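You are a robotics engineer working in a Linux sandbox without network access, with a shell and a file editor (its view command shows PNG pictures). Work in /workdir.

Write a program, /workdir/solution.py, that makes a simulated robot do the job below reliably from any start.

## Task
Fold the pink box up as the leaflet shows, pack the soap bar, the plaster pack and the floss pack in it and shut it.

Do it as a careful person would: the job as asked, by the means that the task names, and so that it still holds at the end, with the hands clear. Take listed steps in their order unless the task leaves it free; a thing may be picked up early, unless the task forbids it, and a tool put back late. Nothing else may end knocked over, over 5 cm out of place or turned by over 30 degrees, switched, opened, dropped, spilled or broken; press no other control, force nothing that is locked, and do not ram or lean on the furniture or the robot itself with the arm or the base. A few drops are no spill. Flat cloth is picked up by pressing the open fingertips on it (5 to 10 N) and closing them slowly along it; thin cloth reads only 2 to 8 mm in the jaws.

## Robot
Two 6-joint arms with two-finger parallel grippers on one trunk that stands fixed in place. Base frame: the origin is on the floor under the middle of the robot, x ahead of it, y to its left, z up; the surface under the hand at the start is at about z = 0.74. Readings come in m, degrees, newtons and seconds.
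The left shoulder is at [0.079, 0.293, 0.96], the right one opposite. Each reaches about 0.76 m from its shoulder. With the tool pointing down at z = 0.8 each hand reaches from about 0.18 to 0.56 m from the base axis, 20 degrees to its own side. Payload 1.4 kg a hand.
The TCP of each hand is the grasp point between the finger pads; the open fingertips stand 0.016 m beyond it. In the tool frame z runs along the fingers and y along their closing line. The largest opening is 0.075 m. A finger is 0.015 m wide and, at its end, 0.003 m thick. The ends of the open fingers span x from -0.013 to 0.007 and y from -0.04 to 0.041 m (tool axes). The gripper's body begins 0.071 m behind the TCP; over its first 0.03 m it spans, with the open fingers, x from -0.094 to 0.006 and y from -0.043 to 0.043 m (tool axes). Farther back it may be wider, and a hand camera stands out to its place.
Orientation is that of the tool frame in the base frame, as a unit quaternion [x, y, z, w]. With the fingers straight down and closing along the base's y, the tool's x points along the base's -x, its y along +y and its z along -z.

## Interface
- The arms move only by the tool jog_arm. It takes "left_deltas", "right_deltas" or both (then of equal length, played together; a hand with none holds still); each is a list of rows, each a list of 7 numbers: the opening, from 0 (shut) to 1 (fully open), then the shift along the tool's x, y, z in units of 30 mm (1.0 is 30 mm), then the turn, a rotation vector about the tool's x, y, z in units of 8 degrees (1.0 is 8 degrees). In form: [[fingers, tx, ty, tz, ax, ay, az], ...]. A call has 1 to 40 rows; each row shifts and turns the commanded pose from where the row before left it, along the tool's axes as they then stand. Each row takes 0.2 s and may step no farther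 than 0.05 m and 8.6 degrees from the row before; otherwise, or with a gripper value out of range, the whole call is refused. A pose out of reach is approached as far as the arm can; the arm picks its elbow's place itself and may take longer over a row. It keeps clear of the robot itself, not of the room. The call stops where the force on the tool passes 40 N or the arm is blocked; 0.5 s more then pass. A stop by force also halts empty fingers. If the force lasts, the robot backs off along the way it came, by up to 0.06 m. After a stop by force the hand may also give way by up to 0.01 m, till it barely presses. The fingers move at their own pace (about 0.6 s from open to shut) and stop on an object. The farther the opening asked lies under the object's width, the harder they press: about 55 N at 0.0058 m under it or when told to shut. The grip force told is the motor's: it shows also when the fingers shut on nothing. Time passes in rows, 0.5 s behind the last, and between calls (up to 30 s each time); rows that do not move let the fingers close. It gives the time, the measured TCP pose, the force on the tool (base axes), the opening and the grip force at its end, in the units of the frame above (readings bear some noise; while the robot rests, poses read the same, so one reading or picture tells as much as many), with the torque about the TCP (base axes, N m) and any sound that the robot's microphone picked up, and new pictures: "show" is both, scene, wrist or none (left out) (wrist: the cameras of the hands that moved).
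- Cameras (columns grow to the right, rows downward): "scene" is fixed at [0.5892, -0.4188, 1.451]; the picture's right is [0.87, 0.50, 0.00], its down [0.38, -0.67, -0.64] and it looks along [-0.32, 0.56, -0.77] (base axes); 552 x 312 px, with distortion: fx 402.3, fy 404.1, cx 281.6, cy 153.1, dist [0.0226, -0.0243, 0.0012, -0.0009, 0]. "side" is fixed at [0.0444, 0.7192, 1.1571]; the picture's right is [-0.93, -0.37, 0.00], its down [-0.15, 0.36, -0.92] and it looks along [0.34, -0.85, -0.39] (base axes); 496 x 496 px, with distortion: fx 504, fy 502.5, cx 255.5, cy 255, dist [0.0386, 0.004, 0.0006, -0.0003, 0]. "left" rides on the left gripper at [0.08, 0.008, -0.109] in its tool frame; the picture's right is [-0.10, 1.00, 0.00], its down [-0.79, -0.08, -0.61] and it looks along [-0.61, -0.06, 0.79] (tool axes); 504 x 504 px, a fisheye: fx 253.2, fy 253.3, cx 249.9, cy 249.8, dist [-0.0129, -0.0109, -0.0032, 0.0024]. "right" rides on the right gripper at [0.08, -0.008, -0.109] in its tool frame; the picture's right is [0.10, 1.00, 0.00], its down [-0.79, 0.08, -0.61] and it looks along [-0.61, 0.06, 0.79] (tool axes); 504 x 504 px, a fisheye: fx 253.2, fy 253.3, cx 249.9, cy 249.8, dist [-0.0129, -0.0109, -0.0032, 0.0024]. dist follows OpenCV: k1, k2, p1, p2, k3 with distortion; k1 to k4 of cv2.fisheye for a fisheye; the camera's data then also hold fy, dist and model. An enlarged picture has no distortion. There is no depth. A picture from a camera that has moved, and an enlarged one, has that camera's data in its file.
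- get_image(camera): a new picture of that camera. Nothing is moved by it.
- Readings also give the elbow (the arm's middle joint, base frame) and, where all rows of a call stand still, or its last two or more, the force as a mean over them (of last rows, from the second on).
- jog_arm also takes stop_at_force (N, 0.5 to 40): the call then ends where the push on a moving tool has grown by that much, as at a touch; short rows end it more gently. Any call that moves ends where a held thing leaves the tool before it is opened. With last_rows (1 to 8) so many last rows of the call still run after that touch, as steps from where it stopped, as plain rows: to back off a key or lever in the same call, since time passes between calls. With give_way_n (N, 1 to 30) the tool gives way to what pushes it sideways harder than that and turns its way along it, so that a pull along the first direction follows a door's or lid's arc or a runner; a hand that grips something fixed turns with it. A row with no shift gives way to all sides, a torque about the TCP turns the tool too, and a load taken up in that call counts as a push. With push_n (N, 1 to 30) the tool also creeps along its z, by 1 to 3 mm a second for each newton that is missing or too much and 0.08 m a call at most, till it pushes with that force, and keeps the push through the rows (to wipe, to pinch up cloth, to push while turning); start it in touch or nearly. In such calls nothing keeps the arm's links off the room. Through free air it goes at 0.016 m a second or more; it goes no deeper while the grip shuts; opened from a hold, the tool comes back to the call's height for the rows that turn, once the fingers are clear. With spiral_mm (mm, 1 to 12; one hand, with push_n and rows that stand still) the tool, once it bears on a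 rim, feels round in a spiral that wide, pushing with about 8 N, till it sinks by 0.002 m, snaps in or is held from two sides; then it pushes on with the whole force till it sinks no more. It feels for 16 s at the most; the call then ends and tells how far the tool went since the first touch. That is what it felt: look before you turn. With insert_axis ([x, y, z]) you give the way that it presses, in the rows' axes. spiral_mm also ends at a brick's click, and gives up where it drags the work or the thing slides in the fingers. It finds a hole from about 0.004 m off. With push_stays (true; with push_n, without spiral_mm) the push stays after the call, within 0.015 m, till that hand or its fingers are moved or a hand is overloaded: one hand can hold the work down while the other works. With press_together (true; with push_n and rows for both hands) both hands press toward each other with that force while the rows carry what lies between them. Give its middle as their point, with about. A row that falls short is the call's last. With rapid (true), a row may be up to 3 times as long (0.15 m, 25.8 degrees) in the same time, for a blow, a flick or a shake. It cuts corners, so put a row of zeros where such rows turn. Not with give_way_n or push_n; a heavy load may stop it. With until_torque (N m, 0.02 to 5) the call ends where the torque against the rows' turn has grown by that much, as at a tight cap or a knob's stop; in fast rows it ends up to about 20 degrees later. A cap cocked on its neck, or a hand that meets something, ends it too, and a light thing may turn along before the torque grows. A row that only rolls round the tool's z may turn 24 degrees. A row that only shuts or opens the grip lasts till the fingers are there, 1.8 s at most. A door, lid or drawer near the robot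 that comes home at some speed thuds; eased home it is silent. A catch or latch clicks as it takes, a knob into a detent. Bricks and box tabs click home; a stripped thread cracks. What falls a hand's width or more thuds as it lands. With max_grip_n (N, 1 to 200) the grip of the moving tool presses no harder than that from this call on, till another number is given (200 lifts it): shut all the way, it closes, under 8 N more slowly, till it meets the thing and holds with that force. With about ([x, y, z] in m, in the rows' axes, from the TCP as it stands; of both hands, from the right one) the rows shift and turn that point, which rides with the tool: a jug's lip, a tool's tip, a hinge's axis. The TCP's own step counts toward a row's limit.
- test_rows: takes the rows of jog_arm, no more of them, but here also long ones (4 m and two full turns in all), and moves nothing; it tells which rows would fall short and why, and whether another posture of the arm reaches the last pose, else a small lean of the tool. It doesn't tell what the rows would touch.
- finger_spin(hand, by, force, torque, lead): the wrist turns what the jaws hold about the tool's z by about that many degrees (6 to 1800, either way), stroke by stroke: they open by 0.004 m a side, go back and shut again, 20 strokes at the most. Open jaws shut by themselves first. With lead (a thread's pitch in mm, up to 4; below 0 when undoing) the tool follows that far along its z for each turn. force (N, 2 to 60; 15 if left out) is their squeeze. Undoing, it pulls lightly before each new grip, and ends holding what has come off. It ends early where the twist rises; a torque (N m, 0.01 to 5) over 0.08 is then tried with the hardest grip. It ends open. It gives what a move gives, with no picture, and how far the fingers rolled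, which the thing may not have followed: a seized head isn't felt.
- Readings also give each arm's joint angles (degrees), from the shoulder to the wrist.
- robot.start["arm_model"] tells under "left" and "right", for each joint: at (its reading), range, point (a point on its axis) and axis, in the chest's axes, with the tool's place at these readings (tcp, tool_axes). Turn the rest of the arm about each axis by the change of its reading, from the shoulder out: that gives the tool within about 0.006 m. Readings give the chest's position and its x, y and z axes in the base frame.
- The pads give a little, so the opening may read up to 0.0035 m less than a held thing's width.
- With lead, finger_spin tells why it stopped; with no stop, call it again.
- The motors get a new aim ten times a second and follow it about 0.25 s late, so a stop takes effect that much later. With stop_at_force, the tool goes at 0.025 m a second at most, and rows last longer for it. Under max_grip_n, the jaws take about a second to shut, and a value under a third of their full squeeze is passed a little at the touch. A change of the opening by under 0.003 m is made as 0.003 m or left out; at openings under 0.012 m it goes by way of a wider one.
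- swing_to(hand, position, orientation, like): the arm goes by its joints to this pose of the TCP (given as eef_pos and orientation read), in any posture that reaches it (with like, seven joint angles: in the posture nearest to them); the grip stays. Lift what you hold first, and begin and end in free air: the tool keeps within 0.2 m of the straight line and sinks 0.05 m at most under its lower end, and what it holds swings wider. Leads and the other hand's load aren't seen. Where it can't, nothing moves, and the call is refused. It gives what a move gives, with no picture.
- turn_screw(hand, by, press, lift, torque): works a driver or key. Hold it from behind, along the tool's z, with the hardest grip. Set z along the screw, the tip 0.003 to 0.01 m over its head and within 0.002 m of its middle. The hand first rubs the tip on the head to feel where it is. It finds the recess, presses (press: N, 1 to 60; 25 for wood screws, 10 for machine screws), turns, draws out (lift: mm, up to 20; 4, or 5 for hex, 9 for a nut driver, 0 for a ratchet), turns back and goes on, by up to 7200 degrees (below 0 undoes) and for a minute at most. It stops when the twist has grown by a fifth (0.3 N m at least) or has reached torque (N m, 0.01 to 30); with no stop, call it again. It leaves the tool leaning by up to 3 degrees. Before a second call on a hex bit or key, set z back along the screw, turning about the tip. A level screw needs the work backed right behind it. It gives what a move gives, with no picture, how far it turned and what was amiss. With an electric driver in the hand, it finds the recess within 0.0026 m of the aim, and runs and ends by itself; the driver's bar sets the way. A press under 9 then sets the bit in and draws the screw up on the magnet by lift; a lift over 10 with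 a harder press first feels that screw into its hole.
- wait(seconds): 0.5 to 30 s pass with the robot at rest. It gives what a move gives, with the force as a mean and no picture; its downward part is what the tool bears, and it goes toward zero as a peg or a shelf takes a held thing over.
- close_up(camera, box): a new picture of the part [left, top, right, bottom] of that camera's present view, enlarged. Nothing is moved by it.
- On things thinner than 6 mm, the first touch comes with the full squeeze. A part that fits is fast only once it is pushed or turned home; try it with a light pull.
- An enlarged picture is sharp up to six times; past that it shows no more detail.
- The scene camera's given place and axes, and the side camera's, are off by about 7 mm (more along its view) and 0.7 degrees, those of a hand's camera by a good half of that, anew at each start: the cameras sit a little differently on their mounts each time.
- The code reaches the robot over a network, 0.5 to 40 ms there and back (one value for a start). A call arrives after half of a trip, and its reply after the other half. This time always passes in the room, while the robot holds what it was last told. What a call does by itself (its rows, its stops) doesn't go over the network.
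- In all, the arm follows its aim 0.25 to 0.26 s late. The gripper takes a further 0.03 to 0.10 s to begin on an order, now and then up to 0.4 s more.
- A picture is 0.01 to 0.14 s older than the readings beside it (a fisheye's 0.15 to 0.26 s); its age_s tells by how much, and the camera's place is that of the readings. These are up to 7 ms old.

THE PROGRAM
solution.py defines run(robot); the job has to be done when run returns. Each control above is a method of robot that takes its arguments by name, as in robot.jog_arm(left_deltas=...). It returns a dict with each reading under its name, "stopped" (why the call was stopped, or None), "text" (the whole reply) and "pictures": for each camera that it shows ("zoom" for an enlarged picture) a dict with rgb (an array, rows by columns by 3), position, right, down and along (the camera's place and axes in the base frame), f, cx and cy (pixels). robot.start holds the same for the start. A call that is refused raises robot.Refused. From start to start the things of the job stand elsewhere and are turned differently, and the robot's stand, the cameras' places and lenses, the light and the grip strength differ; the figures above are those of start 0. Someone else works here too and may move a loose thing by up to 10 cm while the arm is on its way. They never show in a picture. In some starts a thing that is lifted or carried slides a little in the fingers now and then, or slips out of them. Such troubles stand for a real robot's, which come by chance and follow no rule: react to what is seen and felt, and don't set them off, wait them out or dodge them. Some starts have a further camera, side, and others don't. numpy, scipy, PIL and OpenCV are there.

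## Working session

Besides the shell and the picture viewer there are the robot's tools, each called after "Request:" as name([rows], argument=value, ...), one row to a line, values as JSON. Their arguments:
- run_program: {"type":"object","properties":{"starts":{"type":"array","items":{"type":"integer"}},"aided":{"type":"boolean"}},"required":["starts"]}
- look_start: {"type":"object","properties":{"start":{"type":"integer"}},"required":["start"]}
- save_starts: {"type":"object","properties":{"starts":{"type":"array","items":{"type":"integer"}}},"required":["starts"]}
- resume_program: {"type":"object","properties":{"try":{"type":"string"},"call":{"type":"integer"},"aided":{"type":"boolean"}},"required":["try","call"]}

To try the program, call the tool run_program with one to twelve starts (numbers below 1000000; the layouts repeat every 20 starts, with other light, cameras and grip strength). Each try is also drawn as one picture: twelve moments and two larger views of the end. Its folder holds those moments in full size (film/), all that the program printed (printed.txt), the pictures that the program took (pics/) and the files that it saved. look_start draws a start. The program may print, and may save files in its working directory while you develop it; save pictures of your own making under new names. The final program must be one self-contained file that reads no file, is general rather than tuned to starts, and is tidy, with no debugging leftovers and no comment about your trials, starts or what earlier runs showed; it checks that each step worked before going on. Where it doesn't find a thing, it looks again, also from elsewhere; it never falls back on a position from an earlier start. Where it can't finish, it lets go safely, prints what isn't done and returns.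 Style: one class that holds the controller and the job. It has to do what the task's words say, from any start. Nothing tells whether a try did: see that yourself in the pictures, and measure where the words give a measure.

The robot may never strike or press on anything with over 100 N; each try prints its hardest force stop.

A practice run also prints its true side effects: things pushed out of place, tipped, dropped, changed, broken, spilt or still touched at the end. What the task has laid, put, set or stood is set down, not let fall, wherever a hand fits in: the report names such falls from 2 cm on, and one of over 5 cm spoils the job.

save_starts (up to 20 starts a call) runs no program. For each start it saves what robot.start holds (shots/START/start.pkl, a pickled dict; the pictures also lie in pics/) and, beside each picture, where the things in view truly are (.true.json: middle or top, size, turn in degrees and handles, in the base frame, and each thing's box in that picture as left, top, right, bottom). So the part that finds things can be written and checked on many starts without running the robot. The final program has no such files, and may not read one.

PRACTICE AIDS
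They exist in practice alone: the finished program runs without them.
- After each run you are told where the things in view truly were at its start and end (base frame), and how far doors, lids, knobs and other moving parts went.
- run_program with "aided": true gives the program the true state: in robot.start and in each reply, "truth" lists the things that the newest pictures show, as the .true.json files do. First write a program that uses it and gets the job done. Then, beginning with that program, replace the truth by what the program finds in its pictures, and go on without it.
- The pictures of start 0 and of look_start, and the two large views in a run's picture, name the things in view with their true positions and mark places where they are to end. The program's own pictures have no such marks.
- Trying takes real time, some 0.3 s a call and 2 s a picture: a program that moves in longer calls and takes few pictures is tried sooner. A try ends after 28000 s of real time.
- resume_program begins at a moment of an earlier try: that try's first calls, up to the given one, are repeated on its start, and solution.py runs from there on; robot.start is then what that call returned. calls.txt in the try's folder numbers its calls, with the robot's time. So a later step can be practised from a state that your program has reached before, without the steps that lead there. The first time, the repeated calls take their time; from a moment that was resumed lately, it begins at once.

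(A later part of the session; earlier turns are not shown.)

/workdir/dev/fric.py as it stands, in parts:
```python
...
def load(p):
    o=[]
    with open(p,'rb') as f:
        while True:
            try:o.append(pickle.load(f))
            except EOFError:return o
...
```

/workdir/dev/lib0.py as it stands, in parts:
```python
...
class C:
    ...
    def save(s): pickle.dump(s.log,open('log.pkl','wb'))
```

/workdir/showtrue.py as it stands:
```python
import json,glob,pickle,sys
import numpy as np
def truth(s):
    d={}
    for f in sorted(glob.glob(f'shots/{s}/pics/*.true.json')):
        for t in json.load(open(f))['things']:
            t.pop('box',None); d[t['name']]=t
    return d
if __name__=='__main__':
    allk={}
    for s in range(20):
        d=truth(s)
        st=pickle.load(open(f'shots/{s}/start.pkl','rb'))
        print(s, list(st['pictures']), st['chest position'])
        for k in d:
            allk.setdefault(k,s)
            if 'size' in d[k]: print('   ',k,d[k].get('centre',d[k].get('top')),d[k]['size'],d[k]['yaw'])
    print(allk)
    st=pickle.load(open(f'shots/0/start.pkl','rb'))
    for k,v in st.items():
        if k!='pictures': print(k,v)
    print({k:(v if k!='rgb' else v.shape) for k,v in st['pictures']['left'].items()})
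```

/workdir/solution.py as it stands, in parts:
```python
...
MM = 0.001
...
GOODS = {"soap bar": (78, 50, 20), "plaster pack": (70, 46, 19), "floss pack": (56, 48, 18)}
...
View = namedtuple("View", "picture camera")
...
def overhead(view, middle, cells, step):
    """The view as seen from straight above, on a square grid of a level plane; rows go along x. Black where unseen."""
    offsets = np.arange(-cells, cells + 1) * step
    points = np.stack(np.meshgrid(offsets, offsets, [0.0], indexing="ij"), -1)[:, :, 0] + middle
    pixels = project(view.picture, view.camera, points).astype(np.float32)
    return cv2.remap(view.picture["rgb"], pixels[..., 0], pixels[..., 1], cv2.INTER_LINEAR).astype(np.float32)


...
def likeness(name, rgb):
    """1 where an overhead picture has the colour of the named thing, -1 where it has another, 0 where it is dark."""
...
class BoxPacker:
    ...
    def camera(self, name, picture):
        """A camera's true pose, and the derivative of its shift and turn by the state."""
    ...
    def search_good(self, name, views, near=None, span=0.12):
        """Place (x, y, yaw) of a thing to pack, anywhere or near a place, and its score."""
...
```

```bash
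cd /workdir && cat src/25_find.py src/30_fold.py
```

```text
    # ---------------------------------------------------------------- finding things

    def view(self, name):
        picture = self.robot.get_image(camera=name)["pictures"][name]
        return View(picture, self.camera(name, picture)[0])

    def match_box(self, views, middle, yaws, span):
        def faces_at(yaw):
            shape = self.state[:SHAPE].copy()
            shape[BOX] = *middle, yaw
            return box_faces(shape)

        return match("box", views, faces_at, middle, yaws, span, 0.4, 4 * MM)

    def search_blank(self, views):
        """Place (x, y, yaw) of the flat blank anywhere before the robot, and its score."""
        middle, yaws = np.array([0.38, 0, TABLE]), np.radians(np.arange(-90, 270, 4))
        return best_match(self.match_box(views, middle, yaws, 0.32), middle, yaws, 4 * MM)

    def search_good(self, name, views, near=None, span=0.12):
        """Place (x, y, yaw) of a thing to pack, anywhere or near a place, and its score."""
        height = self.state[2] + GOODS[name][2] * MM * (1 if name == "floss pack" else 0.5)
        place, span = (np.array([0.5, 0, 0]), 0.45) if near is None else (near, span)
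        for step, turns in ((3 * MM, np.arange(-90, 90, 10)), (2 * MM, np.arange(-12, 13, 4)), (MM, np.arange(-4, 5))):
            middle, yaws = np.r_[place[:2], height], place[2] + np.radians(turns)
            scores = match(name, views, lambda yaw: block_faces(name, (*middle[:2], yaw), self.state[2]), middle, yaws, span, 0.07, step)
            (place, score), span = best_match(scores, middle, yaws, step), 0.03 if step > 2 * MM else 0.01
        return place, score

    def find_blank(self):
        """Find the flat blank in all cameras' pictures, and take the side on which its lid lies."""
        self.state[2], self.state[HANDED] = TABLE, 1
        for hand in HANDS:
            self.park(hand)
        place, score = self.search_blank([self.view(name) for name in ("scene", *HANDS)])
        if score < 0.8:
            raise Failed("the flat pink box is not in sight")
        self.state[[0, 1, 3]], self.state[HANDED] = place, np.sign(np.cos(place[2]))

    def look_down(self, hand, x, y, height=240):
        """A view of the table around a place from above."""
        pose = self.leaning(hand, frame([x - 0.1, y, self.state[2] + height * MM], stance(0, 10)))
        self.travel(hand, Aim(pose, OPENING, ()))
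        picture = self.look(hand)
        return View(picture, self.camera(hand, picture)[0])

    # ---------------------------------------------------------------- folding

    def calibrate(self):
        """Show the blank to each hand's camera from the postures in which the hand will work."""
        views = [((20, 30, 105), 40, 15), ((0, 60, 55), 90, 25), ((-50, -20, 55), 90, 20), ((60, 0, 55), 80, 30), ((0, 40, 65), 0, 10)]
        for end in (1, -1):
            self.park(self.hand_at(end))
        for end in (1, -1):
            hand = self.hand_at(end)
            for number, ((x, y, z), yaw, lean) in enumerate(views):
                aim = self.aim((x, end * y, z), stance(-end * yaw, lean), OPENING)
                self.travel(hand, aim._replace(pose=self.leaning(hand, aim.pose)), 60)
                self.look(hand, fingertips=number < 3)
            self.park(hand)

    def press_on(self, hand, x, y, axes, force=21):
        """Hold the card down on the table with the shut fingers."""
        point = np.array([x, y, 3])
        for share in (1, 0.75):
            self.travel(hand, self.aim(point - 55 * axes[:, 2], axes))
            self.move(hand, [self.aim(point - 12 * axes[:, 2], axes)], 20)
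            if self.move(hand, [self.aim(point, axes), self.aim(point, axes, force=-share * force * UP)], 10):
                return
        raise Failed(f"the {hand} hand cannot hold the card down")

    def pinch_lift(self, hand, name, edge, yaw, width, least_lean):
        """Pinch a lying panel's edge against a fingertip pressed on the card, and roll the hand to lift it."""
        outward = crease_of(name)[1]
        outer = round(outward @ turn(UP, yaw) @ Y)
        outside = edge + 4 * outward
        inside = outside - width * outward + 3 * UP
        for lean in range(least_lean, 35, 5):
            if self.within_reach(hand, [self.aim(inside, stance(yaw, lean, outer * roll), width, -outer) for roll in (-3, 34)]):
                break
        level = stance(yaw, lean, -outer * 2.8)
        self.travel(hand, self.aim(outside + 14 * UP, level, width, outer))
        self.look(hand)
        poised = self.aim(outside + 7 * UP, level, width, outer)
        self.move(hand, [poised])
        self.settle(hand, poised)
        down = 0.15 * X * (outward[0] < 0) - UP
        if self.move(hand, [self.aim(outside, level, width, outer, -3 * UP), self.aim(inside, level, width, -outer, 20 * down, -6 * UP)], 6):
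            width = self.jaws(hand, 2, 17)
            inside = np.r_[self.fingertip(hand, -outer)[:2], 3]
            rolled = [self.aim(inside, stance(yaw, lean, outer * roll), width, -outer, 24 * down, 4 * UP) for roll in (10, 18, 26, 34)]
            if hand not in self.adrift and self.move(hand, [aim._replace(width=2) for aim in rolled], 10):
                self.wait(1)
                self.move(hand, [self.aim(inside + 2 * UP, stance(yaw, lean, outer * 34), width, -outer)._replace(width=2)])
        self.jaws(hand, width + 4)
        self.ease(hand, 40)

    def folded(self, name, point):
        """Where a point of the flat blank now is in the box frame."""
        return carry(np.linalg.inv(box_frame(self.state)) @ panel_poses(self.state)[0][name], np.multiply(point, MM)) / MM

    def start_fold(self, hand, names, edge, yaw, width=62, least_lean=0):
        """Pinch up the lying panels, of which the last bears the edge, until the edge stays off the table."""
        outer = round(crease_of(names[-1])[1] @ turn(UP, yaw) @ Y)
        for _ in range(5):
            self.pinch_lift(hand, names[-1], edge, yaw, width, least_lean)
            for name in names:
                self.expect(name, self.angle(name) + 8 / len(names), 10 / len(names))
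            self.unsettle(3, 1)
            self.travel(hand, self.aim(edge + 45 * UP, stance(yaw, 25), OPENING, outer), 50)
            self.look(hand)
            if self.folded(names[-1], edge)[2] > 11:
                return
        raise Failed(f"the {names[-1]} does not come off the table")

    def overfold(self, hand, name, edge, yaw, top, lean=28):
        """Push a started panel over past upright with the pad of the outer finger, so that its crease sets."""
        point, outward = crease_of(name)
        length = (edge - point) @ outward
        hinge = edge - length * outward
        outer, axes = round(outward @ turn(UP, yaw) @ Y), stance(yaw, lean)

        def place(angle):
            c, s = polar(angle)
            if angle <= 90:
                return hinge + (1.5 + length * c) * outward + max(length * s - 9, 3) * UP
            return hinge + ((length - 9) * c + 1.5 * s) * outward + (1.5 + (length - 9) * s - 1.5 * c) * UP

        def pad(angle, clear=0.0, push=0.0):
            c, s = polar(angle)
            preload = np.clip((70 - angle) / 30, 0, 1)
            force = push * (c * UP - s * outward - preload * (c * outward + s * UP))
            return self.aim(place(angle) + clear * outward, axes, length + 14, outer, force)

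        self.travel(hand, pad(self.angle(name), 9))
        self.look(hand)
        self.move(hand, [pad(angle, 0, 4) for angle in np.linspace(self.angle(name), 70, 4)], 6)
        push = 4.0
        for angle in np.r_[np.arange(80, top, 10), top, top]:
            self.move(hand, [pad(angle, 0, push)], 8)
            c, s = polar(angle)
            lag = (place(angle) - self.fingertip(hand, outer)) @ (c * UP - s * outward)
            push = np.clip(push + 0.12 * lag, 2, 12)
        self.wait(4)
        rest = 0.65 * (top - 10)
        self.move(hand, [pad(angle) for angle in np.linspace(top, rest, 4)] + [pad(rest, 16)], 8)
        self.expect(name, rest, 6)

    def raise_side(self, side):
        """Fold the far (1) or the near (-1) side up."""
        name = SIDE[side] + " side"
        end = -1
        pusher, holder = self.hand_at(end), self.hand_at(-end)
        edge = np.array([side * 135.4, end * 55, 0])
        self.start_fold(pusher, [name], edge, -end * 90)
        self.press_on(holder, side * 15, -end * 52, stance(end * 90, 33))
        self.overfold(pusher, name, edge, -end * 90, 136)
        self.ease(holder)
        self.unsettle(2, 1)
        self.look(pusher)
        self.park(holder)
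        if self.angle(name) < 65:
            raise Failed(f"the {name} does not stay up")
        return pusher

    def on_side(self, side, along, height):
        """The point of a side wall's plane at this height."""
        c, s = polar(self.angle(SIDE[side] + " side"))
        return np.array([side * (86.5 + (height - 1.5) * c / s), along, height])

    def grip_wall(self, hand, point, axes, force=25, width=36):
        """Take a standing wall between the fingers."""
        self.travel(hand, self.aim(point - 40 * axes[:, 2], axes, width))
        self.move(hand, [self.aim(point, axes, width)], 15)
        self.settle(hand, self.aim(point, axes, width), 1.5 * MM)
        if self.jaws(hand, 0, force) < 0.8:
            raise Failed("the wall is not between the fingers")

    def grip_side(self, hand, side, end, along, lean):
        point, axes = self.on_side(side, end * along, 24), stance(-end * 90, lean, -end * side * (88 - self.angle(SIDE[side] + " side")))
        self.grip_wall(hand, point, axes)
        return point, axes

    def hold_upright(self, hand, side, along, axes, force=15):
        """Grip a side so that it stands square, and press the box onto the table by it."""
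        point = np.array([side * 86.5, along, 20])
        self.grip_wall(hand, point, axes, 40, 52)
        self.move(hand, [self.aim(point, axes, force=-force * UP)], 8)

    def let_go(self, hand, width=36, back=45):
        """Open the fingers and draw them back along their length."""
        self.jaws(hand, width)
        self.move(hand, [Aim(self.tool(hand) @ frame(-back * MM * UP, np.eye(3)), width, ())], 20)

    def slide_box(self, hand, point, axes, place):
        """Slide the box, which the hand holds at the point, to a place (x, y, yaw)."""
        start, path = self.state[[0, 1, 3]], []
        change = np.subtract(place, start)
        change[2] = (change[2] + np.pi) % (2 * np.pi) - np.pi
        for share in np.linspace(0, 1, 7):
            self.state[[0, 1, 3]] = start + share * change
            path.append(self.aim(point + 2 * UP, axes))
        self.move(hand, path + [self.aim(point, axes)], 12)
        self.unsettle(4, 2)

    def shift_box(self, side, x, y):
        """Take the box by a side and slide it to a place, square to the robot; y counts toward its lid."""
        hand, handed = self.hand_at(-1), np.sign(self.state[HANDED])
        self.slide_box(hand, *self.grip_side(hand, side, -1, 10, 10), (x, handed * y, 0 if handed > 0 else np.pi))
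        self.let_go(hand)
        self.look(hand)
        return hand

    def fold_sides(self):
        first = 1 if self.state[0] < 0.36 else -1
        self.raise_side(first)
        self.shift_box(first, max(0.365, self.state[0] - 0.09), -0.03)
        self.raise_side(-first)

    def fold_ear(self, side, end):
        """Sweep an ear inward past square with the shut fingers, while the other hand holds its wall."""
        name = f"{SIDE[side]} {END[end]} ear"
        sweeper, holder = self.hand_at(end), self.hand_at(-end)
        hinge, axes = self.on_side(side, end * 78.3, 27), stance(-end * 90, 33)

        def tip(angle, clear, push=0.0):
            c, s = polar(angle)
            along, ahead = np.array([-side * s, end * c, 0]), np.array([-side * c, -end * s, 0])
            return self.aim(hinge + 38 * along - clear * ahead, axes, force=push * ahead)

        self.travel(sweeper, tip(self.angle(name), 22), 80)
        self.grip_side(holder, side, -end, 52, 34)
        self.move(sweeper, [tip(angle, 6, 1.5) for angle in np.r_[np.arange(self.angle(name), 145, 20), 152]], 8)
        self.wait(3)
        self.move(sweeper, [tip(135, 8), tip(110, 12)], 10)
        self.ease(sweeper, 55)
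        self.let_go(holder)
        self.expect(name, 85, 10)
        self.unsettle(2, 1)
        self.look(sweeper)

    def fold_ears(self):
        for side in (1, -1):
            for end in (1, -1):
                self.fold_ear(side, end)

    def trace(self, hand, finger, x, path):
        """Lead a fingertip through a table of places in a plane across the front wall."""
        rows = [[np.interp(place, range(len(path)), column) for column in np.transpose(path)] for place in np.arange(0, len(path) - 0.9, 0.5)]
        self.follow(hand, [self.aim((x, y, z), stance(0, lean, roll), width, finger, ahead * Y + up * UP)
                           for y, z, lean, roll, width, ahead, up in rows])

    def hook_inner_wall(self, hand, x=-18):
        """Get under the inner wall's edge and push it over, leaning on the edge so that the front wall stays low."""
        edge = self.folded("inner wall", (x, -184.2, 0))[1]
        scoop = stance(0, 0, 40)
        start = self.aim((x, edge - 10, 5), scoop)
        self.travel(hand, start, 70)
        self.settle(hand, start)
        self.move(hand, [self.aim((x, edge - 8, 2), scoop, force=-UP), self.aim((x, edge + 11, 3), scoop, force=Y)], 6)
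        self.trace(hand, 1, x, HOOK)
        self.wait(2)
        self.move(hand, [self.aim((x, y, z), stance(0, 0, -15)) for y, z in ((-125, 66), (-155, 70), (-165, 100))], 10)

    def roll_front(self, hand, x=-58):
        """Keep the front wall up with one finger, and press the inner wall over the ears with the other."""
        y, z, _, roll = ROLL[0][:4]
        self.move(hand, [self.aim((x, y - 20, z + up), stance(0, 0, roll), OPENING, -1) for up in (70, 5)])
        self.trace(hand, -1, x, ROLL)

    def lock_front(self, roller, holder, x=-60):
        """Squeeze the rolled wall square and bear on its ridge with the palm until both tabs click home."""
        def bear(force, width):
            pose = self.aim((x, -83, 23), stance(0, -27), width, -1).pose
            aim = Aim(pose, width, [(-force * UP, carry(pose, [-0.09, 0, -0.065]))])
            return self.move(roller, [aim], 5) or self.move(roller, [aim], 5)

        self.move(roller, [self.aim((x, -83, 24), stance(0, -24, 1), 20, -1, -6 * UP)], 6)
        bear(13, 20)
        self.ease(holder, 3)
        self.let_go(holder)
        self.clicks = 0
        for width in (9.0, 9.0, 8.4, 9.4, 8.8, 8.0, 9.2):
            self.jaws(roller, 14)
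            self.jaws(roller, width)
            for force in (24, 31, 6, 31):
                bear(force, width)
                self.wait(2 if force > 20 else 0.5)
                if self.clicks >= 2:
                    break
            bear(10, width)
            if self.clicks >= 2:
                break
        self.jaws(roller, 18)
        self.move(roller, [Aim(self.tool(roller), 18, ())])
        self.let_go(roller, 40, 60)
        if self.clicks < 2:
            raise Failed("the inner wall's tabs do not click into the base")
        for name, degrees in (("front wall", 89.5), ("wall top", 81), ("inner wall", 98.5), ("far side", 88.8), ("near side", 88.8),
                              ("far front ear", 89.6), ("near front ear", 89.6)):
            self.expect(name, degrees, 0.7)
        self.unsettle(4, 3)
        self.look(roller)

    def fold_front(self):
        roller, holder = self.hand_at(-1), self.hand_at(1)
        self.start_fold(roller, ["wall top", "inner wall"], np.array([0, -184.2, 0]), 0, 69, 20)
        self.hold_upright(holder, -1, 45, stance(-90, 34, 3), 20)
        self.hook_inner_wall(roller)
        self.roll_front(roller)
        self.lock_front(roller, holder)
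```

```bash
cd /workdir && cat src/40_lid.py dev/harness.py dev/tail.py dev/a1.py dev/a2.py dev/a3.py dev/st.py dev/m.py mk.sh; cat last.sh l2.sh
```

```text
    def crease_on_lid(self, name, edge, yaw, top, lean):
        """Fold a wing or the flap up from the lying lid, which the other hand holds down in line with the push."""
        pusher, holder = self.hand_at(1), self.hand_at(-1)
        self.start_fold(pusher, [name], edge, yaw, 54)
        self.press_on(holder, 0, 187, stance(0, 0, 40))
        self.overfold(pusher, name, edge, yaw, top, lean)
        self.withdraw(holder)
        self.unsettle(2, 1)
        self.look(pusher)
        self.park(holder)

    def fold_wing(self, side):
        self.crease_on_lid(SIDE[side] + " wing", np.array([side * 122.8, 228, 0]), -90, 156, 30)

    def fold_flap(self):
        self.crease_on_lid("flap", np.array([0, 324, 0]), 0, 110, 8)

    def fold_lid(self):
        self.park(self.shift_box(1, 0.36, -0.09))
        self.fold_flap()
        self.fold_wing(1)
        self.park(self.hand_at(1))
        self.park(self.shift_box(1, 0.38, -0.09))
        self.fold_wing(-1)

    def lift_lid(self, hand, top=60):
        """Take the flap and swing the lid and the back wall up by it, so that a finger fits under them."""
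        flap = self.angle("flap")

        def grip(angle):
            (c, s), (cf, sf) = polar(angle), polar(angle + flap)
            return np.array([0, 81.6 + 202 * c + 17 * cf, 1.5 + 202 * s + 17 * sf]), stance(0, 20, angle + flap - 90)

        def held(angle, pull):
            c, s = polar(angle)
            return self.aim(*grip(angle), force=pull * np.array([0, c - s, s + c]))

        self.grip_wall(hand, *grip(0), 25, 30)
        self.move(hand, [held(angle, 1.5) for angle in np.linspace(5, top, 8)], 12)
        self.wait(4)
        self.move(hand, [held(angle, 0) for angle in np.linspace(top, 0.65 * (top - 20), 4)], 12)
        self.let_go(hand, 30, 35)
        self.expect("back wall", 0.65 * (top - 25), 6)
        self.expect("lid", 0, 3)

    def behind_lid(self, angle, radius, width, push=0.0, roll=-68):
        """Aim that sets the upper fingertip behind the lid, at an angle and a radius about the back wall's crease."""
        c, s = polar(angle)
        point = np.array([0, 81.6 + radius * c + 3 * s, 1.5 + radius * s - 3 * c])
        return self.aim(point, stance(0, 10, roll), width, -1, push * np.array([0, -s, 0.5 * c]))

    def raise_back(self):
        """Stand the back wall up, with the lid on it, while the other hand holds the base down."""
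        lifter, holder = self.hand_at(1), self.hand_at(-1)
        self.press_on(holder, 0, 15, stance(90, 33), 18)
        self.lift_lid(lifter)
        self.travel(lifter, self.behind_lid(14, 255, 26), 150)
        path = (14, 178), (30, 178), (46, 170), (48, 110), (52, 72)
        self.move(lifter, [self.behind_lid(angle, radius, 26) for angle, radius in path], 12)
        self.follow(lifter, [self.behind_lid(angle, 66, 26, 3) for angle in (65, 78, 88, 92)])
        self.wait(5)
        self.move(lifter, [self.behind_lid(angle, radius, 26) for angle, radius in ((85, 66), (60, 68), (40, 85), (20, 255))], 15)
        self.expect("back wall", 43, 6)
        self.expect("lid", 2, 5)
        self.ease(holder, 70)
        self.unsettle(3, 2)
        self.look(holder)

    def over_lid(self, lid, push=0.0, width=60):
        """Aim that backs the back wall with one fingertip and holds the lid that far above level with the other."""
        c, s = polar(lid)
        lower = np.array([0, 84.6, 44])
        roll = lid + np.degrees(np.arcsin((3 + 6.5 * c - 3 * s) / width))
        return self.aim(lower, stance(0, 10, -roll), width, 1, -push * Y, 2.3 * np.array([0, -s, -c]))

    def on_flap(self, lid, flap, clear=0.0):
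        """A point outside the flap, and the way into it there, with the lid that far above level."""
        c, s = polar(flap - lid)
        inward = np.array([0, s, -c])
        hinge = np.array([0, 81.6, 50.5]) + 152.9 * np.array([0, -1, 1]) * np.r_[0, polar(lid)]
        return hinge + 30 * np.array([0, -c, -s]) - (2.5 + clear) * inward, inward

    def lower_lid(self, closer, tucker):
        """Bring the lid over with its wings inside the sides, while the other hand backs the front wall."""
        cradle = stance(0, 10, 52)

        def backing(down, ahead):
            return self.aim((0, -78, 53), cradle, 11, 1, ahead * Y - down * UP)

        self.travel(tucker, self.aim((0, -90, 66), cradle, 11, 1))
        self.settle(tucker, self.aim((0, -81, 58), cradle, 11, 1))
        self.move(tucker, [backing(2, 0), backing(9, 2)], 8)
        self.travel(closer, self.behind_lid(20, 255, 26), 190)
        self.move(closer, [self.behind_lid(angle, radius, 26) for angle, radius in ((30, 150), (40, 90), (50, 70))], 15)
        self.follow(closer, [self.behind_lid(angle, 66, 26, 2.5) for angle in (65, 78, 90)])
        self.follow(closer, [self.over_lid(lid, 1, width) for lid, width in ((64, 40), (60, 60), (52, 60), (45, 60), (38, 60), (31, 60), (24, 60))])
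        self.move(closer, [self.over_lid(24, 0.5)], 6)
        self.withdraw(tucker, 45)

    def tuck_flap(self, closer, tucker):
        """Fold the flap in past square while the lid comes down, so that it enters behind the inner wall."""
        tuck = stance(0, 10, 35)
        self.move(tucker, [self.aim((0, -118, 105), tuck)])
        point, inward = self.on_flap(24, 60, 8)
        self.move(tucker, [self.aim(point, tuck)])
        backed, offset = self.fingertip(closer, 1)[1], np.zeros(3)
        for lid, flap, push in ((24, 70, 1), (23, 84, 2), (22, 98, 3), (21, 110, 3.5), (17, 109, 3.5), (13.5, 106, 3.5)):
            point, inward = self.on_flap(lid, flap, -0.8 * push)
            self.move_both({tucker: [self.aim(point + offset, tuck, force=push * unit(inward + Y))], closer: [self.over_lid(lid, 0.4 * push)]}, 5)
            point[1] += self.fingertip(closer, 1)[1] - backed
            offset = np.clip(offset + 0.7 * (point - self.fingertip(tucker)), -15, 15)
        self.move_both({tucker: [self.aim(point + (0, -14, 2), tuck)], closer: [self.over_lid(9, 0)]}, 5)

    def press_home(self, closer, tucker):
        top = stance(0, 10, 30)
        self.move(tucker, [self.aim((0, -100, 100), top), self.aim((0, -50, 95), top)])
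        self.move_both({tucker: [self.aim((0, -55, 70), top, force=-2 * UP), self.aim((0, -58, 52), top, force=-8 * UP)],
                        closer: [self.over_lid(6), self.over_lid(1)]}, 6)
        self.wait(5)
        self.ease(closer, 60)
        self.ease(tucker, 50)

    def shut(self):
        closer, tucker = self.hand_at(1), self.hand_at(-1)
        self.lower_lid(closer, tucker)
        self.tuck_flap(closer, tucker)
        self.press_home(closer, tucker)

import pickle, time, inspect
np.set_printoptions(precision=1, suppress=True, linewidth=190)
SHORT={'far side':'FS','near side':'NS','far front ear':'ff','near front ear':'nf','far back ear':'fb','near back ear':'nb','front wall':'FW','wall top':'WT','inner wall':'IW','back wall':'BW','lid':'LID','far wing':'fw','near wing':'nw','flap':'FL'}
def truth_name(k,handed):
    f,n=('right','left') if handed>0 else ('left','right')
    return k.replace('far',f).replace('near ',n+' ').replace('wing','lid wing').replace('flap','lid flap')
class Dev(BoxPacker):
    verbose=1;cheat=False;finger=0;clicks=0;adrift=set()
    def truth(s,r=None):
        d=s.__dict__.setdefault('known',{})
        d.update({t['name'].replace('pink box ',''):t for t in (r or s.reading).get('truth',[])});return d
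    def true_shape(s):
        t=s.truth();b=t.get('pink box');sh=s.state[:SHAPE].copy()
        if b is None or s.mock:return sh
        sh[:2]=b['centre'][:2];sh[3]=np.radians(b['yaw'])
        for k in SHORT:
            n=truth_name(k,sh[HANDED])
            if n in t:sh[FOLD[k]]=np.radians(t[n]['now'])
        return sh
    @property
    def mock(s): return type(s.robot.r).__name__=='Mock'
    def say(s,tag,*hands):
        if s.mock:return
        t=s.truth();b=t.get('pink box');o='%5.1f #%d %s:'%(s.reading['time'],s.robot.n,tag)
        for h in hands:o+=' %s%s w%.1f g%.0f F%s'%(h[0].upper(),s.fingertip(h,s.finger),s.width(h),s.reading[h+'_grip_force'],np.round(s.reading[h+'_force']).astype(int))
        if b:
            sh=s.true_shape();o+=' box(%.0f %.0f %.1f t%.0f)'%(sh[0]*1000,sh[1]*1000,b['yaw'],b['tilt'])
            o+=' '+' '.join('%s%.0f'%(SHORT[k],np.degrees(sh[FOLD[k]])) for k in SHORT if abs(sh[FOLD[k]])>0.015)
        ex=[l for l in s.reading['text'].split('\n') if not l.startswith(('left_','right_','chest','time','stops so','left joints','right joints','truth'))]
        print(o,*[e[:200] for e in ex])
    def box_from_truth(s):
        t=s.truth(s.robot.start)['pink box'];s.state[:5]=t['centre'][0],t['centre'][1],0.74,np.radians(t['yaw']),np.sign(np.cos(np.radians(t['yaw'])))
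    def caller(s):
        own={n for n in dir(Dev) if n in Dev.__dict__}|{'move','move_both','jog','travel','settle','ease','follow','trace'}
        for f in inspect.stack(0)[2:]:
            if f.function not in own and not f.function.startswith('<'):return f.function
    def jog(s,steps,**k):
        if s.mock:s.robot.r.tag=s.caller()
        q0={h:s.read_joints(h) for h in steps};r=super().jog(steps,**k)
        if not s.mock:
            with open('jogs.pkl','ab') as f:pickle.dump(dict(n=s.robot.n,who=s.caller(),ok=r,q0=q0,steps=steps,reading={k:v for k,v in s.reading.items() if k not in('pictures','text','truth')}),f)
        if s.verbose>1 or not r or 'heard' in s.reading:s.say(s.caller(),*steps)
        return r
    split=False
    def move(s,hand,aims,*a,**k):
        if not s.split:return super().move(hand,aims,*a,**k)
        return all([super(Dev,s).move(hand,[aim],*a,**k) for aim in aims])
    def look(s,name,*a,**k):
        if s.mock:return s.robot.start['pictures'][name]
        s.before={k:(v.copy() if hasattr(v,'copy') else v) for k,v in s.__dict__.items() if k in('state','covariance','joints','slack')}
        t0=s.tool(name) if name in HANDS else None
        p=super().look(name,*a,**k)
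        sh=s.true_shape();d=s.state[:SHAPE]-sh;d[3]=(d[3]+np.pi)%(2*np.pi)-np.pi
        pickle.dump(dict(s.before,name=name,picture=p,true=sh,after=s.state.copy(),reading={k:v for k,v in s.reading.items() if k not in('pictures','text')},model=s.model,chest=s.chest,mount=s.mount),open('look_%03d.pkl'%s.robot.n,'wb'))
        if s.verbose:print('   look #%d %s %s: err%s %.1f'%(s.robot.n,name,s.caller(),d[:3]*1000,np.degrees(d[3])),*['%s%+.0f'%(SHORT[k],np.degrees(d[FOLD[k]])) for k in SHORT if abs(d[FOLD[k]])>0.025],'' if t0 is None else 'hand%s'%((s.tool(name)-t0)[:3,3]*1000))
        if s.cheat:
            for k in SHORT:s.state[FOLD[k]]=sh[FOLD[k]]
        return p
    def zoom(s,cam,P,w):
        if s.mock:return
        P=carry(box_frame(s.state),np.array(P)*MM);p=s.robot.start['pictures'][cam]
        c=s.camera(cam,p)[0];u=project(p,c,P);k=p['f']*w*MM/((P-c[:3,3])@c[:3,2])/2;H,W=p['rgb'].shape[:2];ky=k*H/W
        return s.robot.close_up(camera=cam,box=[int(max(0,u[0]-k)),int(max(0,u[1]-ky)),int(min(W,u[0]+k)),int(min(H,u[1]+ky))])
    def ckpt(s,tag):
        if s.mock:return
        s.say('CKPT '+tag)
        d={k:v for k,v in s.__dict__.items() if k not in('robot',)};d['start0']=s.robot.start;d['n']=s.robot.n
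        pickle.dump(d,open('ck_%s.pkl'%tag,'wb'))
class Count:
    def __init__(s,r,n=0): s.r=r;s.n=n;s.start=r.start;s.Refused=r.Refused
    def __getattr__(s,k):
        def f(**kw):
            s.n+=1;return getattr(s.r,k)(**kw)
        return f
def fresh(robot,cls=None):
    s=(cls or Dev)(Count(robot))
    if s.mock:robot.bind(s)
    return s
def resume(robot,path,cls=None):
    d=pickle.load(open('/workdir/runs/%s/ck_%s.pkl'%tuple(path.split(':')),'rb'));s=object.__new__(cls or Dev);st=d.pop('start0');n=d.pop('n');s.__dict__.update(d);s.robot=Count(robot,n);s.robot.start=st
    if s.mock:robot.r=dict(s.reading);robot.bind(s)
    return s


_run=run
def run(robot):
    try: _run(robot)
    except Failed as e: print('FAILED',e)
    finally:
        if type(robot).__name__!='Mock': print(' '*2600)
def run(robot):
    s=fresh(robot);s.box_from_truth();s.cheat=True
    s.calibrate();s.ckpt('cal');s.fold_sides();s.ckpt('sides');s.fold_ears();s.ckpt('ears')
    roller, holder = s.hand_at(-1), s.hand_at(1)
    s.start_fold(roller, ["wall top", "inner wall"], np.array([0, -184.2, 0]), 0, 69, 20);s.ckpt('pinched');s.verbose=2
    s.hold_upright(holder, -1, 45, stance(-90, 34, 3), 20);s.hook_inner_wall(roller);s.ckpt('hooked');s.finger=-1
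    s.roll_front(roller);s.ckpt('rolled')
def run(robot):
    s=resume(robot,'047_start9:low');s.verbose=2;s.finger=1
    s.tuck_flap('left','right');s.ckpt('tucked');s.look('right')
    s.press_home('left','right');s.wait(5);s.say('end');s.wait(20);s.say('end');s.look('right')
def run(robot):
    s=fresh(robot);s.verbose=1;s.truth(robot.start)
    if s.mock:s.box_from_truth()
    else:s.find_blank()
    V=[];s.calibrate()
    for h,sd in(('left',1),('right',-1)):
        for y in(.22,.02):V.append(s.look_down(h,.48,sd*y))
        s.park(h)
    if not s.mock:pickle.dump(dict(V=[tuple(v) for v in V],T=s.truth(),state=s.state),open('survey.pkl','wb'))
"""static checks: from st import *"""
import sys;sys.path.insert(0,'/workdir')
import numpy as np,mock,solution as S
from solution import *
def job(x=.365,y=-.04,yaw=0,n=9,**ang):
    m=mock.Mock(n);s=S.fresh(m);s.box_from_truth();s.state[[0,1,3]]=x,y,np.radians(yaw);s.state[4]=np.sign(np.cos(np.radians(yaw)))
    inv={v:k for k,v in S.SHORT.items()}
    for k,v in ang.items():s.expect(inv[k],v,1)
    s.m=m;return s
TRAY=dict(FS=89,NS=89,ff=90,nf=90,fb=88,nb=88,FW=90,WT=81,IW=99)
def q(s,h,aim):
    foot=s.forward(h,s.joints[h])[1][0];pose=aim.pose
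    b=np.arctan2(pose[1,3]-foot[1],pose[0,3]-foot[0]);tw=(b-np.arctan2(-pose[1,0],-pose[0,0])+np.pi)%(2*np.pi)-np.pi;sd=1 if h=='right' else -1
    return s.as_read(h,pose,[sd*b,.6,1.6,.6,1.6,sd*tw])[1]
def chk(s,skip=(),**aims):
    m=s.m;m.worst={};out=[]
    for h in S.HANDS:
        if h not in aims:
            sd=1 if h=='left' else -1;a=Aim(frame([0.29,sd*.36,.98],stance(-sd*45,5)),0,())
        else:a=aims[h]
        j=q(s,h,a)
        if j is None:return '%s unreachable'%h
        m.q[h]=j;m.w[h]=a.width
        if h in aims:out.append('%s room %.0f'%(h[0],s.joint_room(h,j)))
    m.collide(list(aims))
    return ' '.join(out+['%s/%s %.0f'%(k[1],v[1],v[0]) for k,v in m.worst.items() if k[1] not in skip])
def run(robot):
    s=fresh(robot);s.box_from_truth();s.state[[0,1,3]]=.365,-.035,0
    for k in SHORT:
        if 'ear' in k or 'side' in k or k in('front wall','wall top','inner wall'):s.expect(k,90,1)
    s.folded=lambda *a:np.array([0,0,20])
    s.park('left');s.park('right');s.fold_lid();s.park('left');s.shift_box(1,.365,-.04);s.raise_back();s.shut()
#!/bin/bash
cd /workdir
if [ -n "$1" ]; then cat src/*.py dev/harness.py "$@" dev/tail.py > solution.py; else cat src/*.py > solution.py; fi
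python3 -c "import solution"
#!/bin/bash
cd /workdir; for d in $(ls -d runs/* | tail -${1:-1}); do echo $d; grep -v '^ *$' $d/printed.txt | cut -c1-230; done; date
#!/bin/bash
cd /workdir; d=$(ls -d runs/* | tail -1); echo $d; grep -v '^ *$' $d/printed.txt | sed -E 's/FS8[89] NS8[89] ff(89|90) nf(89|90) //; s/FW(89|90) WT(79|8[0-9]) IW(9[0-9]|10[01]) ?//; s/fb88 nb88 ?//; s/FS(8[89]|9[0-2]) NS(8[89]|9[0-2]) ff(89|9[01]) nf(89|9[01]) //' | cut -c1-230; date
```

```bash
cd /workdir && cat mock.py; ls runs | tail -30; ls runs/050_start1; nproc; free -g
```

```text
import pickle,sys,json,glob,numpy as np
from scipy.spatial.transform import Rotation as Rot
from scipy.spatial import ConvexHull
from showtrue import truth
def prism(levels): return np.array([(x,y,z) for z,xs,ys in levels for x in xs for y in ys],float)
def parts(w,sg=1):
    h=w/2;P={}
    for s in(-1,1):
        def lv(z,x0,t,i=0): return (z,(x0,7),(s*(h+i),s*(h+t)))
        P['tip%d'%s]=prism([lv(16,-3,2.5),lv(-18,-33,8)]);P['mid%d'%s]=prism([lv(-18,-33,8),lv(-42,-62,19)]);P['root%d'%s]=prism([lv(-42,-62,19),lv(-54,-94,24),lv(-68,-94,24)])
    P['body']=prism([(z,(-94,6),(-43,43)) for z in(-62,-86)])
    P['motor']=np.array([(-44+31*np.cos(a),31*np.sin(a),z) for a in np.arange(8)*np.pi/4+np.pi/8 for z in(-86,-190)])
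    P['stalk']=prism([(z,(-15,80),(sg*8-5,sg*8+5)) for z in(-114,-125)])
    P['cam']=prism([(z,(73,104),(sg*8-13,sg*8+13)) for z in(-103,-135)])
    return P
_c={}
def solid(P):
    H=ConvexHull(P);E={tuple(sorted((s[i],s[(i+1)%3]))) for s in H.simplices for i in range(3)}
    pts=np.concatenate([np.linspace(P[a],P[b],max(2,int(np.linalg.norm(P[a]-P[b])/8))) for a,b in E])
    return pts,np.unique(H.equations.round(4),axis=0)
def hand(w,sg):
    k=(round(w),sg)
    if k not in _c:_c[k]={n:solid(P) for n,P in parts(round(w),sg).items()}
    return _c[k]
def sd(eq,p): return (p@eq[:,:3].T+eq[:,3]).max(1).min()
class Mock:
    class Refused(Exception): pass
    def __init__(s,n,check=True):
        s.start=pickle.load(open(f'/workdir/shots/{n}/start.pkl','rb'));s.T=truth(n);s.start['truth']=list(s.T.values());s.r=dict(s.start);s.t=0;s.tag='';s.check=check;s.worst={};s.trace=[]
    def bind(s,job): s.job=job;s.P={h:job.command[h] for h in('left','right')};s.q={h:job.read_joints(h) for h in s.P};s.w={h:job.opening[h] for h in s.P}
    def note(s,k,d,lim):
        k=(s.tag,k[0]),k[1]
        if d<lim and d<s.worst.get(k[0],(99,))[0]:s.worst[k[0]]=(d,k[1],s.t)
    def collide(s,moved):
        import solution as S
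        G={}
        for h in s.P:
            T=s.job.true_tool(h,s.q[h]).copy();T[:3,3]*=1000;_,pt,ax=s.job.forward(h,s.q[h]);pt=pt*1000
            balls=[(pt[4]+28*ax[4],42),(pt[3],45)]+[(p,35) for p in np.linspace(pt[2],pt[3],7)]
            G[h]=(T,np.linalg.inv(T),hand(s.w[h],1 if h=='left' else -1),balls)
        W={h:{n:S.carry(G[h][0],v[0]) for n,v in G[h][2].items()} for h in G}
        for a,b in(('left','right'),('right','left')):
            allp=S.carry(G[a][1],np.concatenate(list(W[b].values())))
            for n,(p,eq) in G[a][2].items():
                s.note(('hands',a+n),sd(eq,allp),30)
                for c,r in G[b][3]:s.note(('hands',a+n+'-arm'),np.linalg.norm(W[a][n]-c,axis=1).min()-r,30)
            for c,r in G[a][3]:
                for c2,r2 in G[b][3]:s.note(('hands','arms'),np.linalg.norm(c-c2)-r-r2,30)
        poses,_=S.panel_poses(s.job.state)
        for h in moved:
            for n,p in W[h].items():
                s.note(('plate',h+n),np.maximum.reduce([p[:,0]-170,np.abs(p[:,1])-450,800-p[:,2],p[:,2]-853]).min(),8)
                if not n.startswith('tip'):s.note(('table',h+n),p[:,2].min()-740,8)
                for k,t in s.T.items():
                    if 'size' in t and not k.startswith('pink box') and 'centre' in t:
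                        l=np.abs((p-np.array(t['centre'])*1000)@S.turn(S.UP,t['yaw']))-np.array(t['size'])*500
                        s.note((k,h+n),l.max(1).min(),3)
            for k,T in poses.items():
                if k not in _c:
                    o=S.outline(k);g=np.stack(np.meshgrid(*[np.linspace(o[:,i].min(),o[:,i].max(),14) for i in(0,1)],[0]),-1).reshape(-1,3);_c[k]=g[S.on_panel(k,g,1e-4)]
                p=S.carry(G[h][1],S.carry(T,_c[k])*1000)
                for n,(_,eq) in G[h][2].items():
                    if not n.startswith('tip'):s.note((k,h+n),sd(eq,p)-1.5,2)
    def report(s):
        for (tag,k),(d,n,t) in s.worst.items():print('  near: t=%.0f %s: %s / %s %.0f'%(t,tag,k,n,d))
    def jog_arm(s,left_deltas=None,right_deltas=None,**k):
        import solution as S
        r=dict(s.r);r['pictures']={};D={h:v for h,v in(('left',left_deltas),('right',right_deltas)) if v}
        for i in range(len(next(iter(D.values())))):
            for h in D:
                w=D[h][i]
                assert np.linalg.norm(w[1:4])*.03<=0.05 and np.linalg.norm(w[4:])*8<=8.6 and 0<=w[0]<=1,w
                s.P[h]=s.P[h]@S.nudge(np.r_[np.array(w[1:4])*.03,np.radians(w[4:])*8]);q=s.job.inverse(h,s.P[h],s.q[h])
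                if s.job.joint_room(h,q)<0: print('MOCK: limit',s.tag,h,s.P[h][:3,3]*1000,None if q is None else np.degrees(q))
                if q is not None:s.q[h]=q
                if not(k.get('max_grip_n',200)<200 or s.__dict__.get('hold'+h)):s.w[h]=w[0]*75
                if 'max_grip_n' in k:
                    s.__dict__['hold'+h]=k['max_grip_n']<200
                    s.w[h]=s.w[h]-8 if k['max_grip_n']<200 else w[0]*75
                r[h+'_width']=s.w[h]/1000
            s.t+=.2
            if s.check:s.collide(D)
        for h in D:r[h+'_eef_pos']=s.P[h][:3,3].tolist();r[h+'_orientation']=Rot.from_matrix(s.P[h][:3,:3]).as_quat().tolist();r[h+'_joint angles']=np.insert(np.degrees(s.q[h]),2,0).tolist()
        s.t+=.5;r['time']=s.t;r['stopped']=None;s.r=r;return r
    def swing_to(s,hand,position,orientation,like):
        import solution as S
        h=hand;s.P[h]=S.frame(position,Rot.from_quat(orientation).as_matrix());s.q[h]=np.radians(like)[S.JOINTS];r=dict(s.r)
        r[h+'_eef_pos']=position;r[h+'_orientation']=orientation;r[h+'_joint angles']=like;s.r=r;return r
    def wait(s,seconds): s.t+=seconds;return s.r
    def get_image(s,camera):
        p=dict(s.start['pictures'][camera]);p['rgb']=p['rgb']*0+100;return {'pictures':{camera:p},'text':'','stopped':None}
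    def close_up(s,camera,box): return {'pictures':{'zoom':s.get_image(camera)['pictures'][camera]}}
def job(n,cls='Dev'):
    import solution as S
    return S.fresh(Mock(n),getattr(S,cls))
if __name__=='__main__':
    import solution as S
    S.COMPLIANCE=S.COMPLIANCE*0
    for a in sys.argv[1:]:
        if a=='-':continue
        m=Mock(int(a),'-' not in sys.argv);print('start',a);S.run(m);m.report();print('  mock time %.0f'%m.t)
030_start5
031_start5
032_start5
033_start9
034_start9
035_start9
036_start9
037_start9
038_start9
039_start9
040_start9
041_start9
042_start9
043_start9
044_start9
045_start9
046_start9
047_start9
048_start9
049_start9
050_start1
050_start10
050_start11
050_start13
050_start15
050_start2
050_start3
050_start4
050_start6
050_start8
calls.txt
film
film.png
jogs.pkl
look_009.pkl
look_011.pkl
look_013.pkl
look_015.pkl
look_017.pkl
look_020.pkl
look_022.pkl
look_024.pkl
look_026.pkl
look_028.pkl
look_031.pkl
look_033.pkl
look_036.pkl
look_038.pkl
pics
printed.txt
solution.py
survey.pkl
2
               total        used        free      shared  buff/cache   available
Mem:               3           0           3           0           0           3
Swap:              0           0           0
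```

```bash
cd /workdir && cat > dev/it.py <<'EOF'
import sys;sys.path.insert(0,'/workdir')
import pickle,time,numpy as np,solution as S
from solution import *
from showtrue import truth
for n in (1,2,3,4,6,8,10,11,13,15):
    d=pickle.load(open(f'runs/050_start{n}/survey.pkl','rb'));V=[View(*v) for v in d['V']]
    s=object.__new__(BoxPacker);s.state=d['state'];T=truth(n);o='%2d z%.1f'%(n,s.state[2]*1000-740)
    for g in GOODS:
        t0=time.process_time();p,sc=s.search_good(g,V);t=T[g];dy=(np.degrees(p[2])-t['yaw']+90)%180-90
        o+=' | %s (%.0f %.0f) e%s %.0f sc%.2f %.1fs'%(g[:4],t['centre'][0]*1000,t['centre'][1]*1000,np.round((p[:2]-t['centre'][:2])*1000).astype(int),dy,sc,time.process_time()-t0)
    print(o)
EOF
python3 dev/it.py; python3 -c "
from showtrue import truth
T=truth(9)
for k in ('soap bar','plaster pack','floss pack'):print(T[k])
print(list(T))"
```

```text
 1 z1.0 | soap (501 209) e[-3  2] -6 sc3.06 0.4s | plas (493 -46) e[-183 -355] -74 sc0.50 0.3s | flos (444 -157) e[-4  3] 0 sc-0.23 0.3s
 2 z1.7 | soap (504 48) e[ 5 -6] 1 sc3.34 0.4s | plas (500 -296) e[ 1 -3] 4 sc0.02 0.4s | flos (489 -121) e[ 2 -6] 1 sc0.29 0.3s
 3 z2.3 | soap (502 144) e[ 2 10] -1 sc3.28 0.3s | plas (475 -45) e[-145 -345] -41 sc0.52 0.3s | flos (430 -157) e[ 7 11] 2 sc0.59 0.3s
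 4 z2.2 | soap (652 114) e[2 7] 2 sc2.55 0.3s | plas (661 0) e[-189 -425] 35 sc0.59 0.3s | flos (661 -110) e[0 5] 4 sc0.23 0.3s
 6 z1.1 | soap (502 191) e[-4 -2] -8 sc3.08 0.3s | plas (505 39) e[-200 -440] -30 sc0.54 0.3s | flos (453 -120) e[-8 -1] 0 sc-0.52 0.3s
 8 z2.0 | soap (600 198) e[-10  10] 8 sc3.12 0.3s | plas (589 36) e[-163 -417] 37 sc0.56 0.3s | flos (520 -118) e[-4  9] 3 sc-0.06 0.3s
10 z0.8 | soap (549 44) e[ -1 -13] -5 sc3.23 0.3s | plas (561 -100) e[  2 -11] 23 sc-1.00 0.3s | flos (492 -272) e[-10 -11] -3 sc-1.49 0.3s
11 z1.7 | soap (650 125) e[-1 -1] 2 sc2.38 0.4s | plas (661 -50) e[-3  0] 6 sc-0.39 0.3s | flos (617 -254) e[-3  0] 0 sc-0.57 0.3s
13 z0.9 | soap (650 18) e[ 12 -13] -1 sc2.26 0.4s | plas (644 134) e[ 9 -8] 4 sc-0.30 0.3s | flos (633 -109) e[  2 -14] -4 sc-1.47 0.3s
15 z0.9 | soap (649 71) e[ 4 -6] -4 sc2.58 0.4s | plas (625 -111) e[ 3 -9] 0 sc-1.12 0.4s | flos (577 -261) e[-3 -2] -1 sc-1.51 0.3s
{'name': 'soap bar', 'centre': [0.602, 0.194, 0.75], 'size': [0.078, 0.05, 0.02], 'yaw': -98.0, 'tilt': 0, 'foot_top_z': [0.74, 0.76]}
{'name': 'plaster pack', 'centre': [0.596, 0.064, 0.749], 'size': [0.07, 0.046, 0.019], 'yaw': -96.0, 'tilt': 0, 'foot_top_z': [0.74, 0.759]}
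{'name': 'floss pack', 'centre': [0.607, -0.034, 0.749], 'size': [0.056, 0.048, 0.018], 'yaw': -93.0, 'tilt': 0, 'foot_top_z': [0.74, 0.758]}
['pink box', 'soap bar', 'pink box inside', 'plaster pack', 'floss pack', 'pink box left lid wing', 'pink box left side', 'pink box lid', 'pink box left front ear', 'pink box lid flap', 'pink box front wall', 'pink box back wall', 'pink box left back ear', 'pink box wall top', 'pink box inner wall', 'pink box right lid wing']
```

```bash
cd /workdir && cat > dev/it2.py <<'EOF'
import sys;sys.path.insert(0,'/workdir')
import pickle,time,numpy as np,solution as S
from solution import *
from showtrue import truth
from PIL import Image
rows=[]
for n in map(int,sys.argv[1:]):
    d=pickle.load(open(f'runs/050_start{n}/survey.pkl','rb'));V=[View(*v) for v in d['V']];T=truth(n);row=[]
    for g in GOODS:
        c=np.array(T[g]['centre']);c[2]=T[g]['foot_top_z'][1]
        v=min(V,key=lambda v:np.linalg.norm(v.camera[:2,3]-c[:2]))
        o=overhead(v,c,70,MM);l=likeness(g,o)
        row+=[o,np.dstack([l*120+128]*3)]
    rows.append(np.hstack(row))
Image.fromarray(np.vstack(rows).clip(0,255).astype(np.uint8)).save('pics/m.png')
EOF
python3 dev/it2.py 1 2 4 6 10 13 15
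```

```text
(no output)
```

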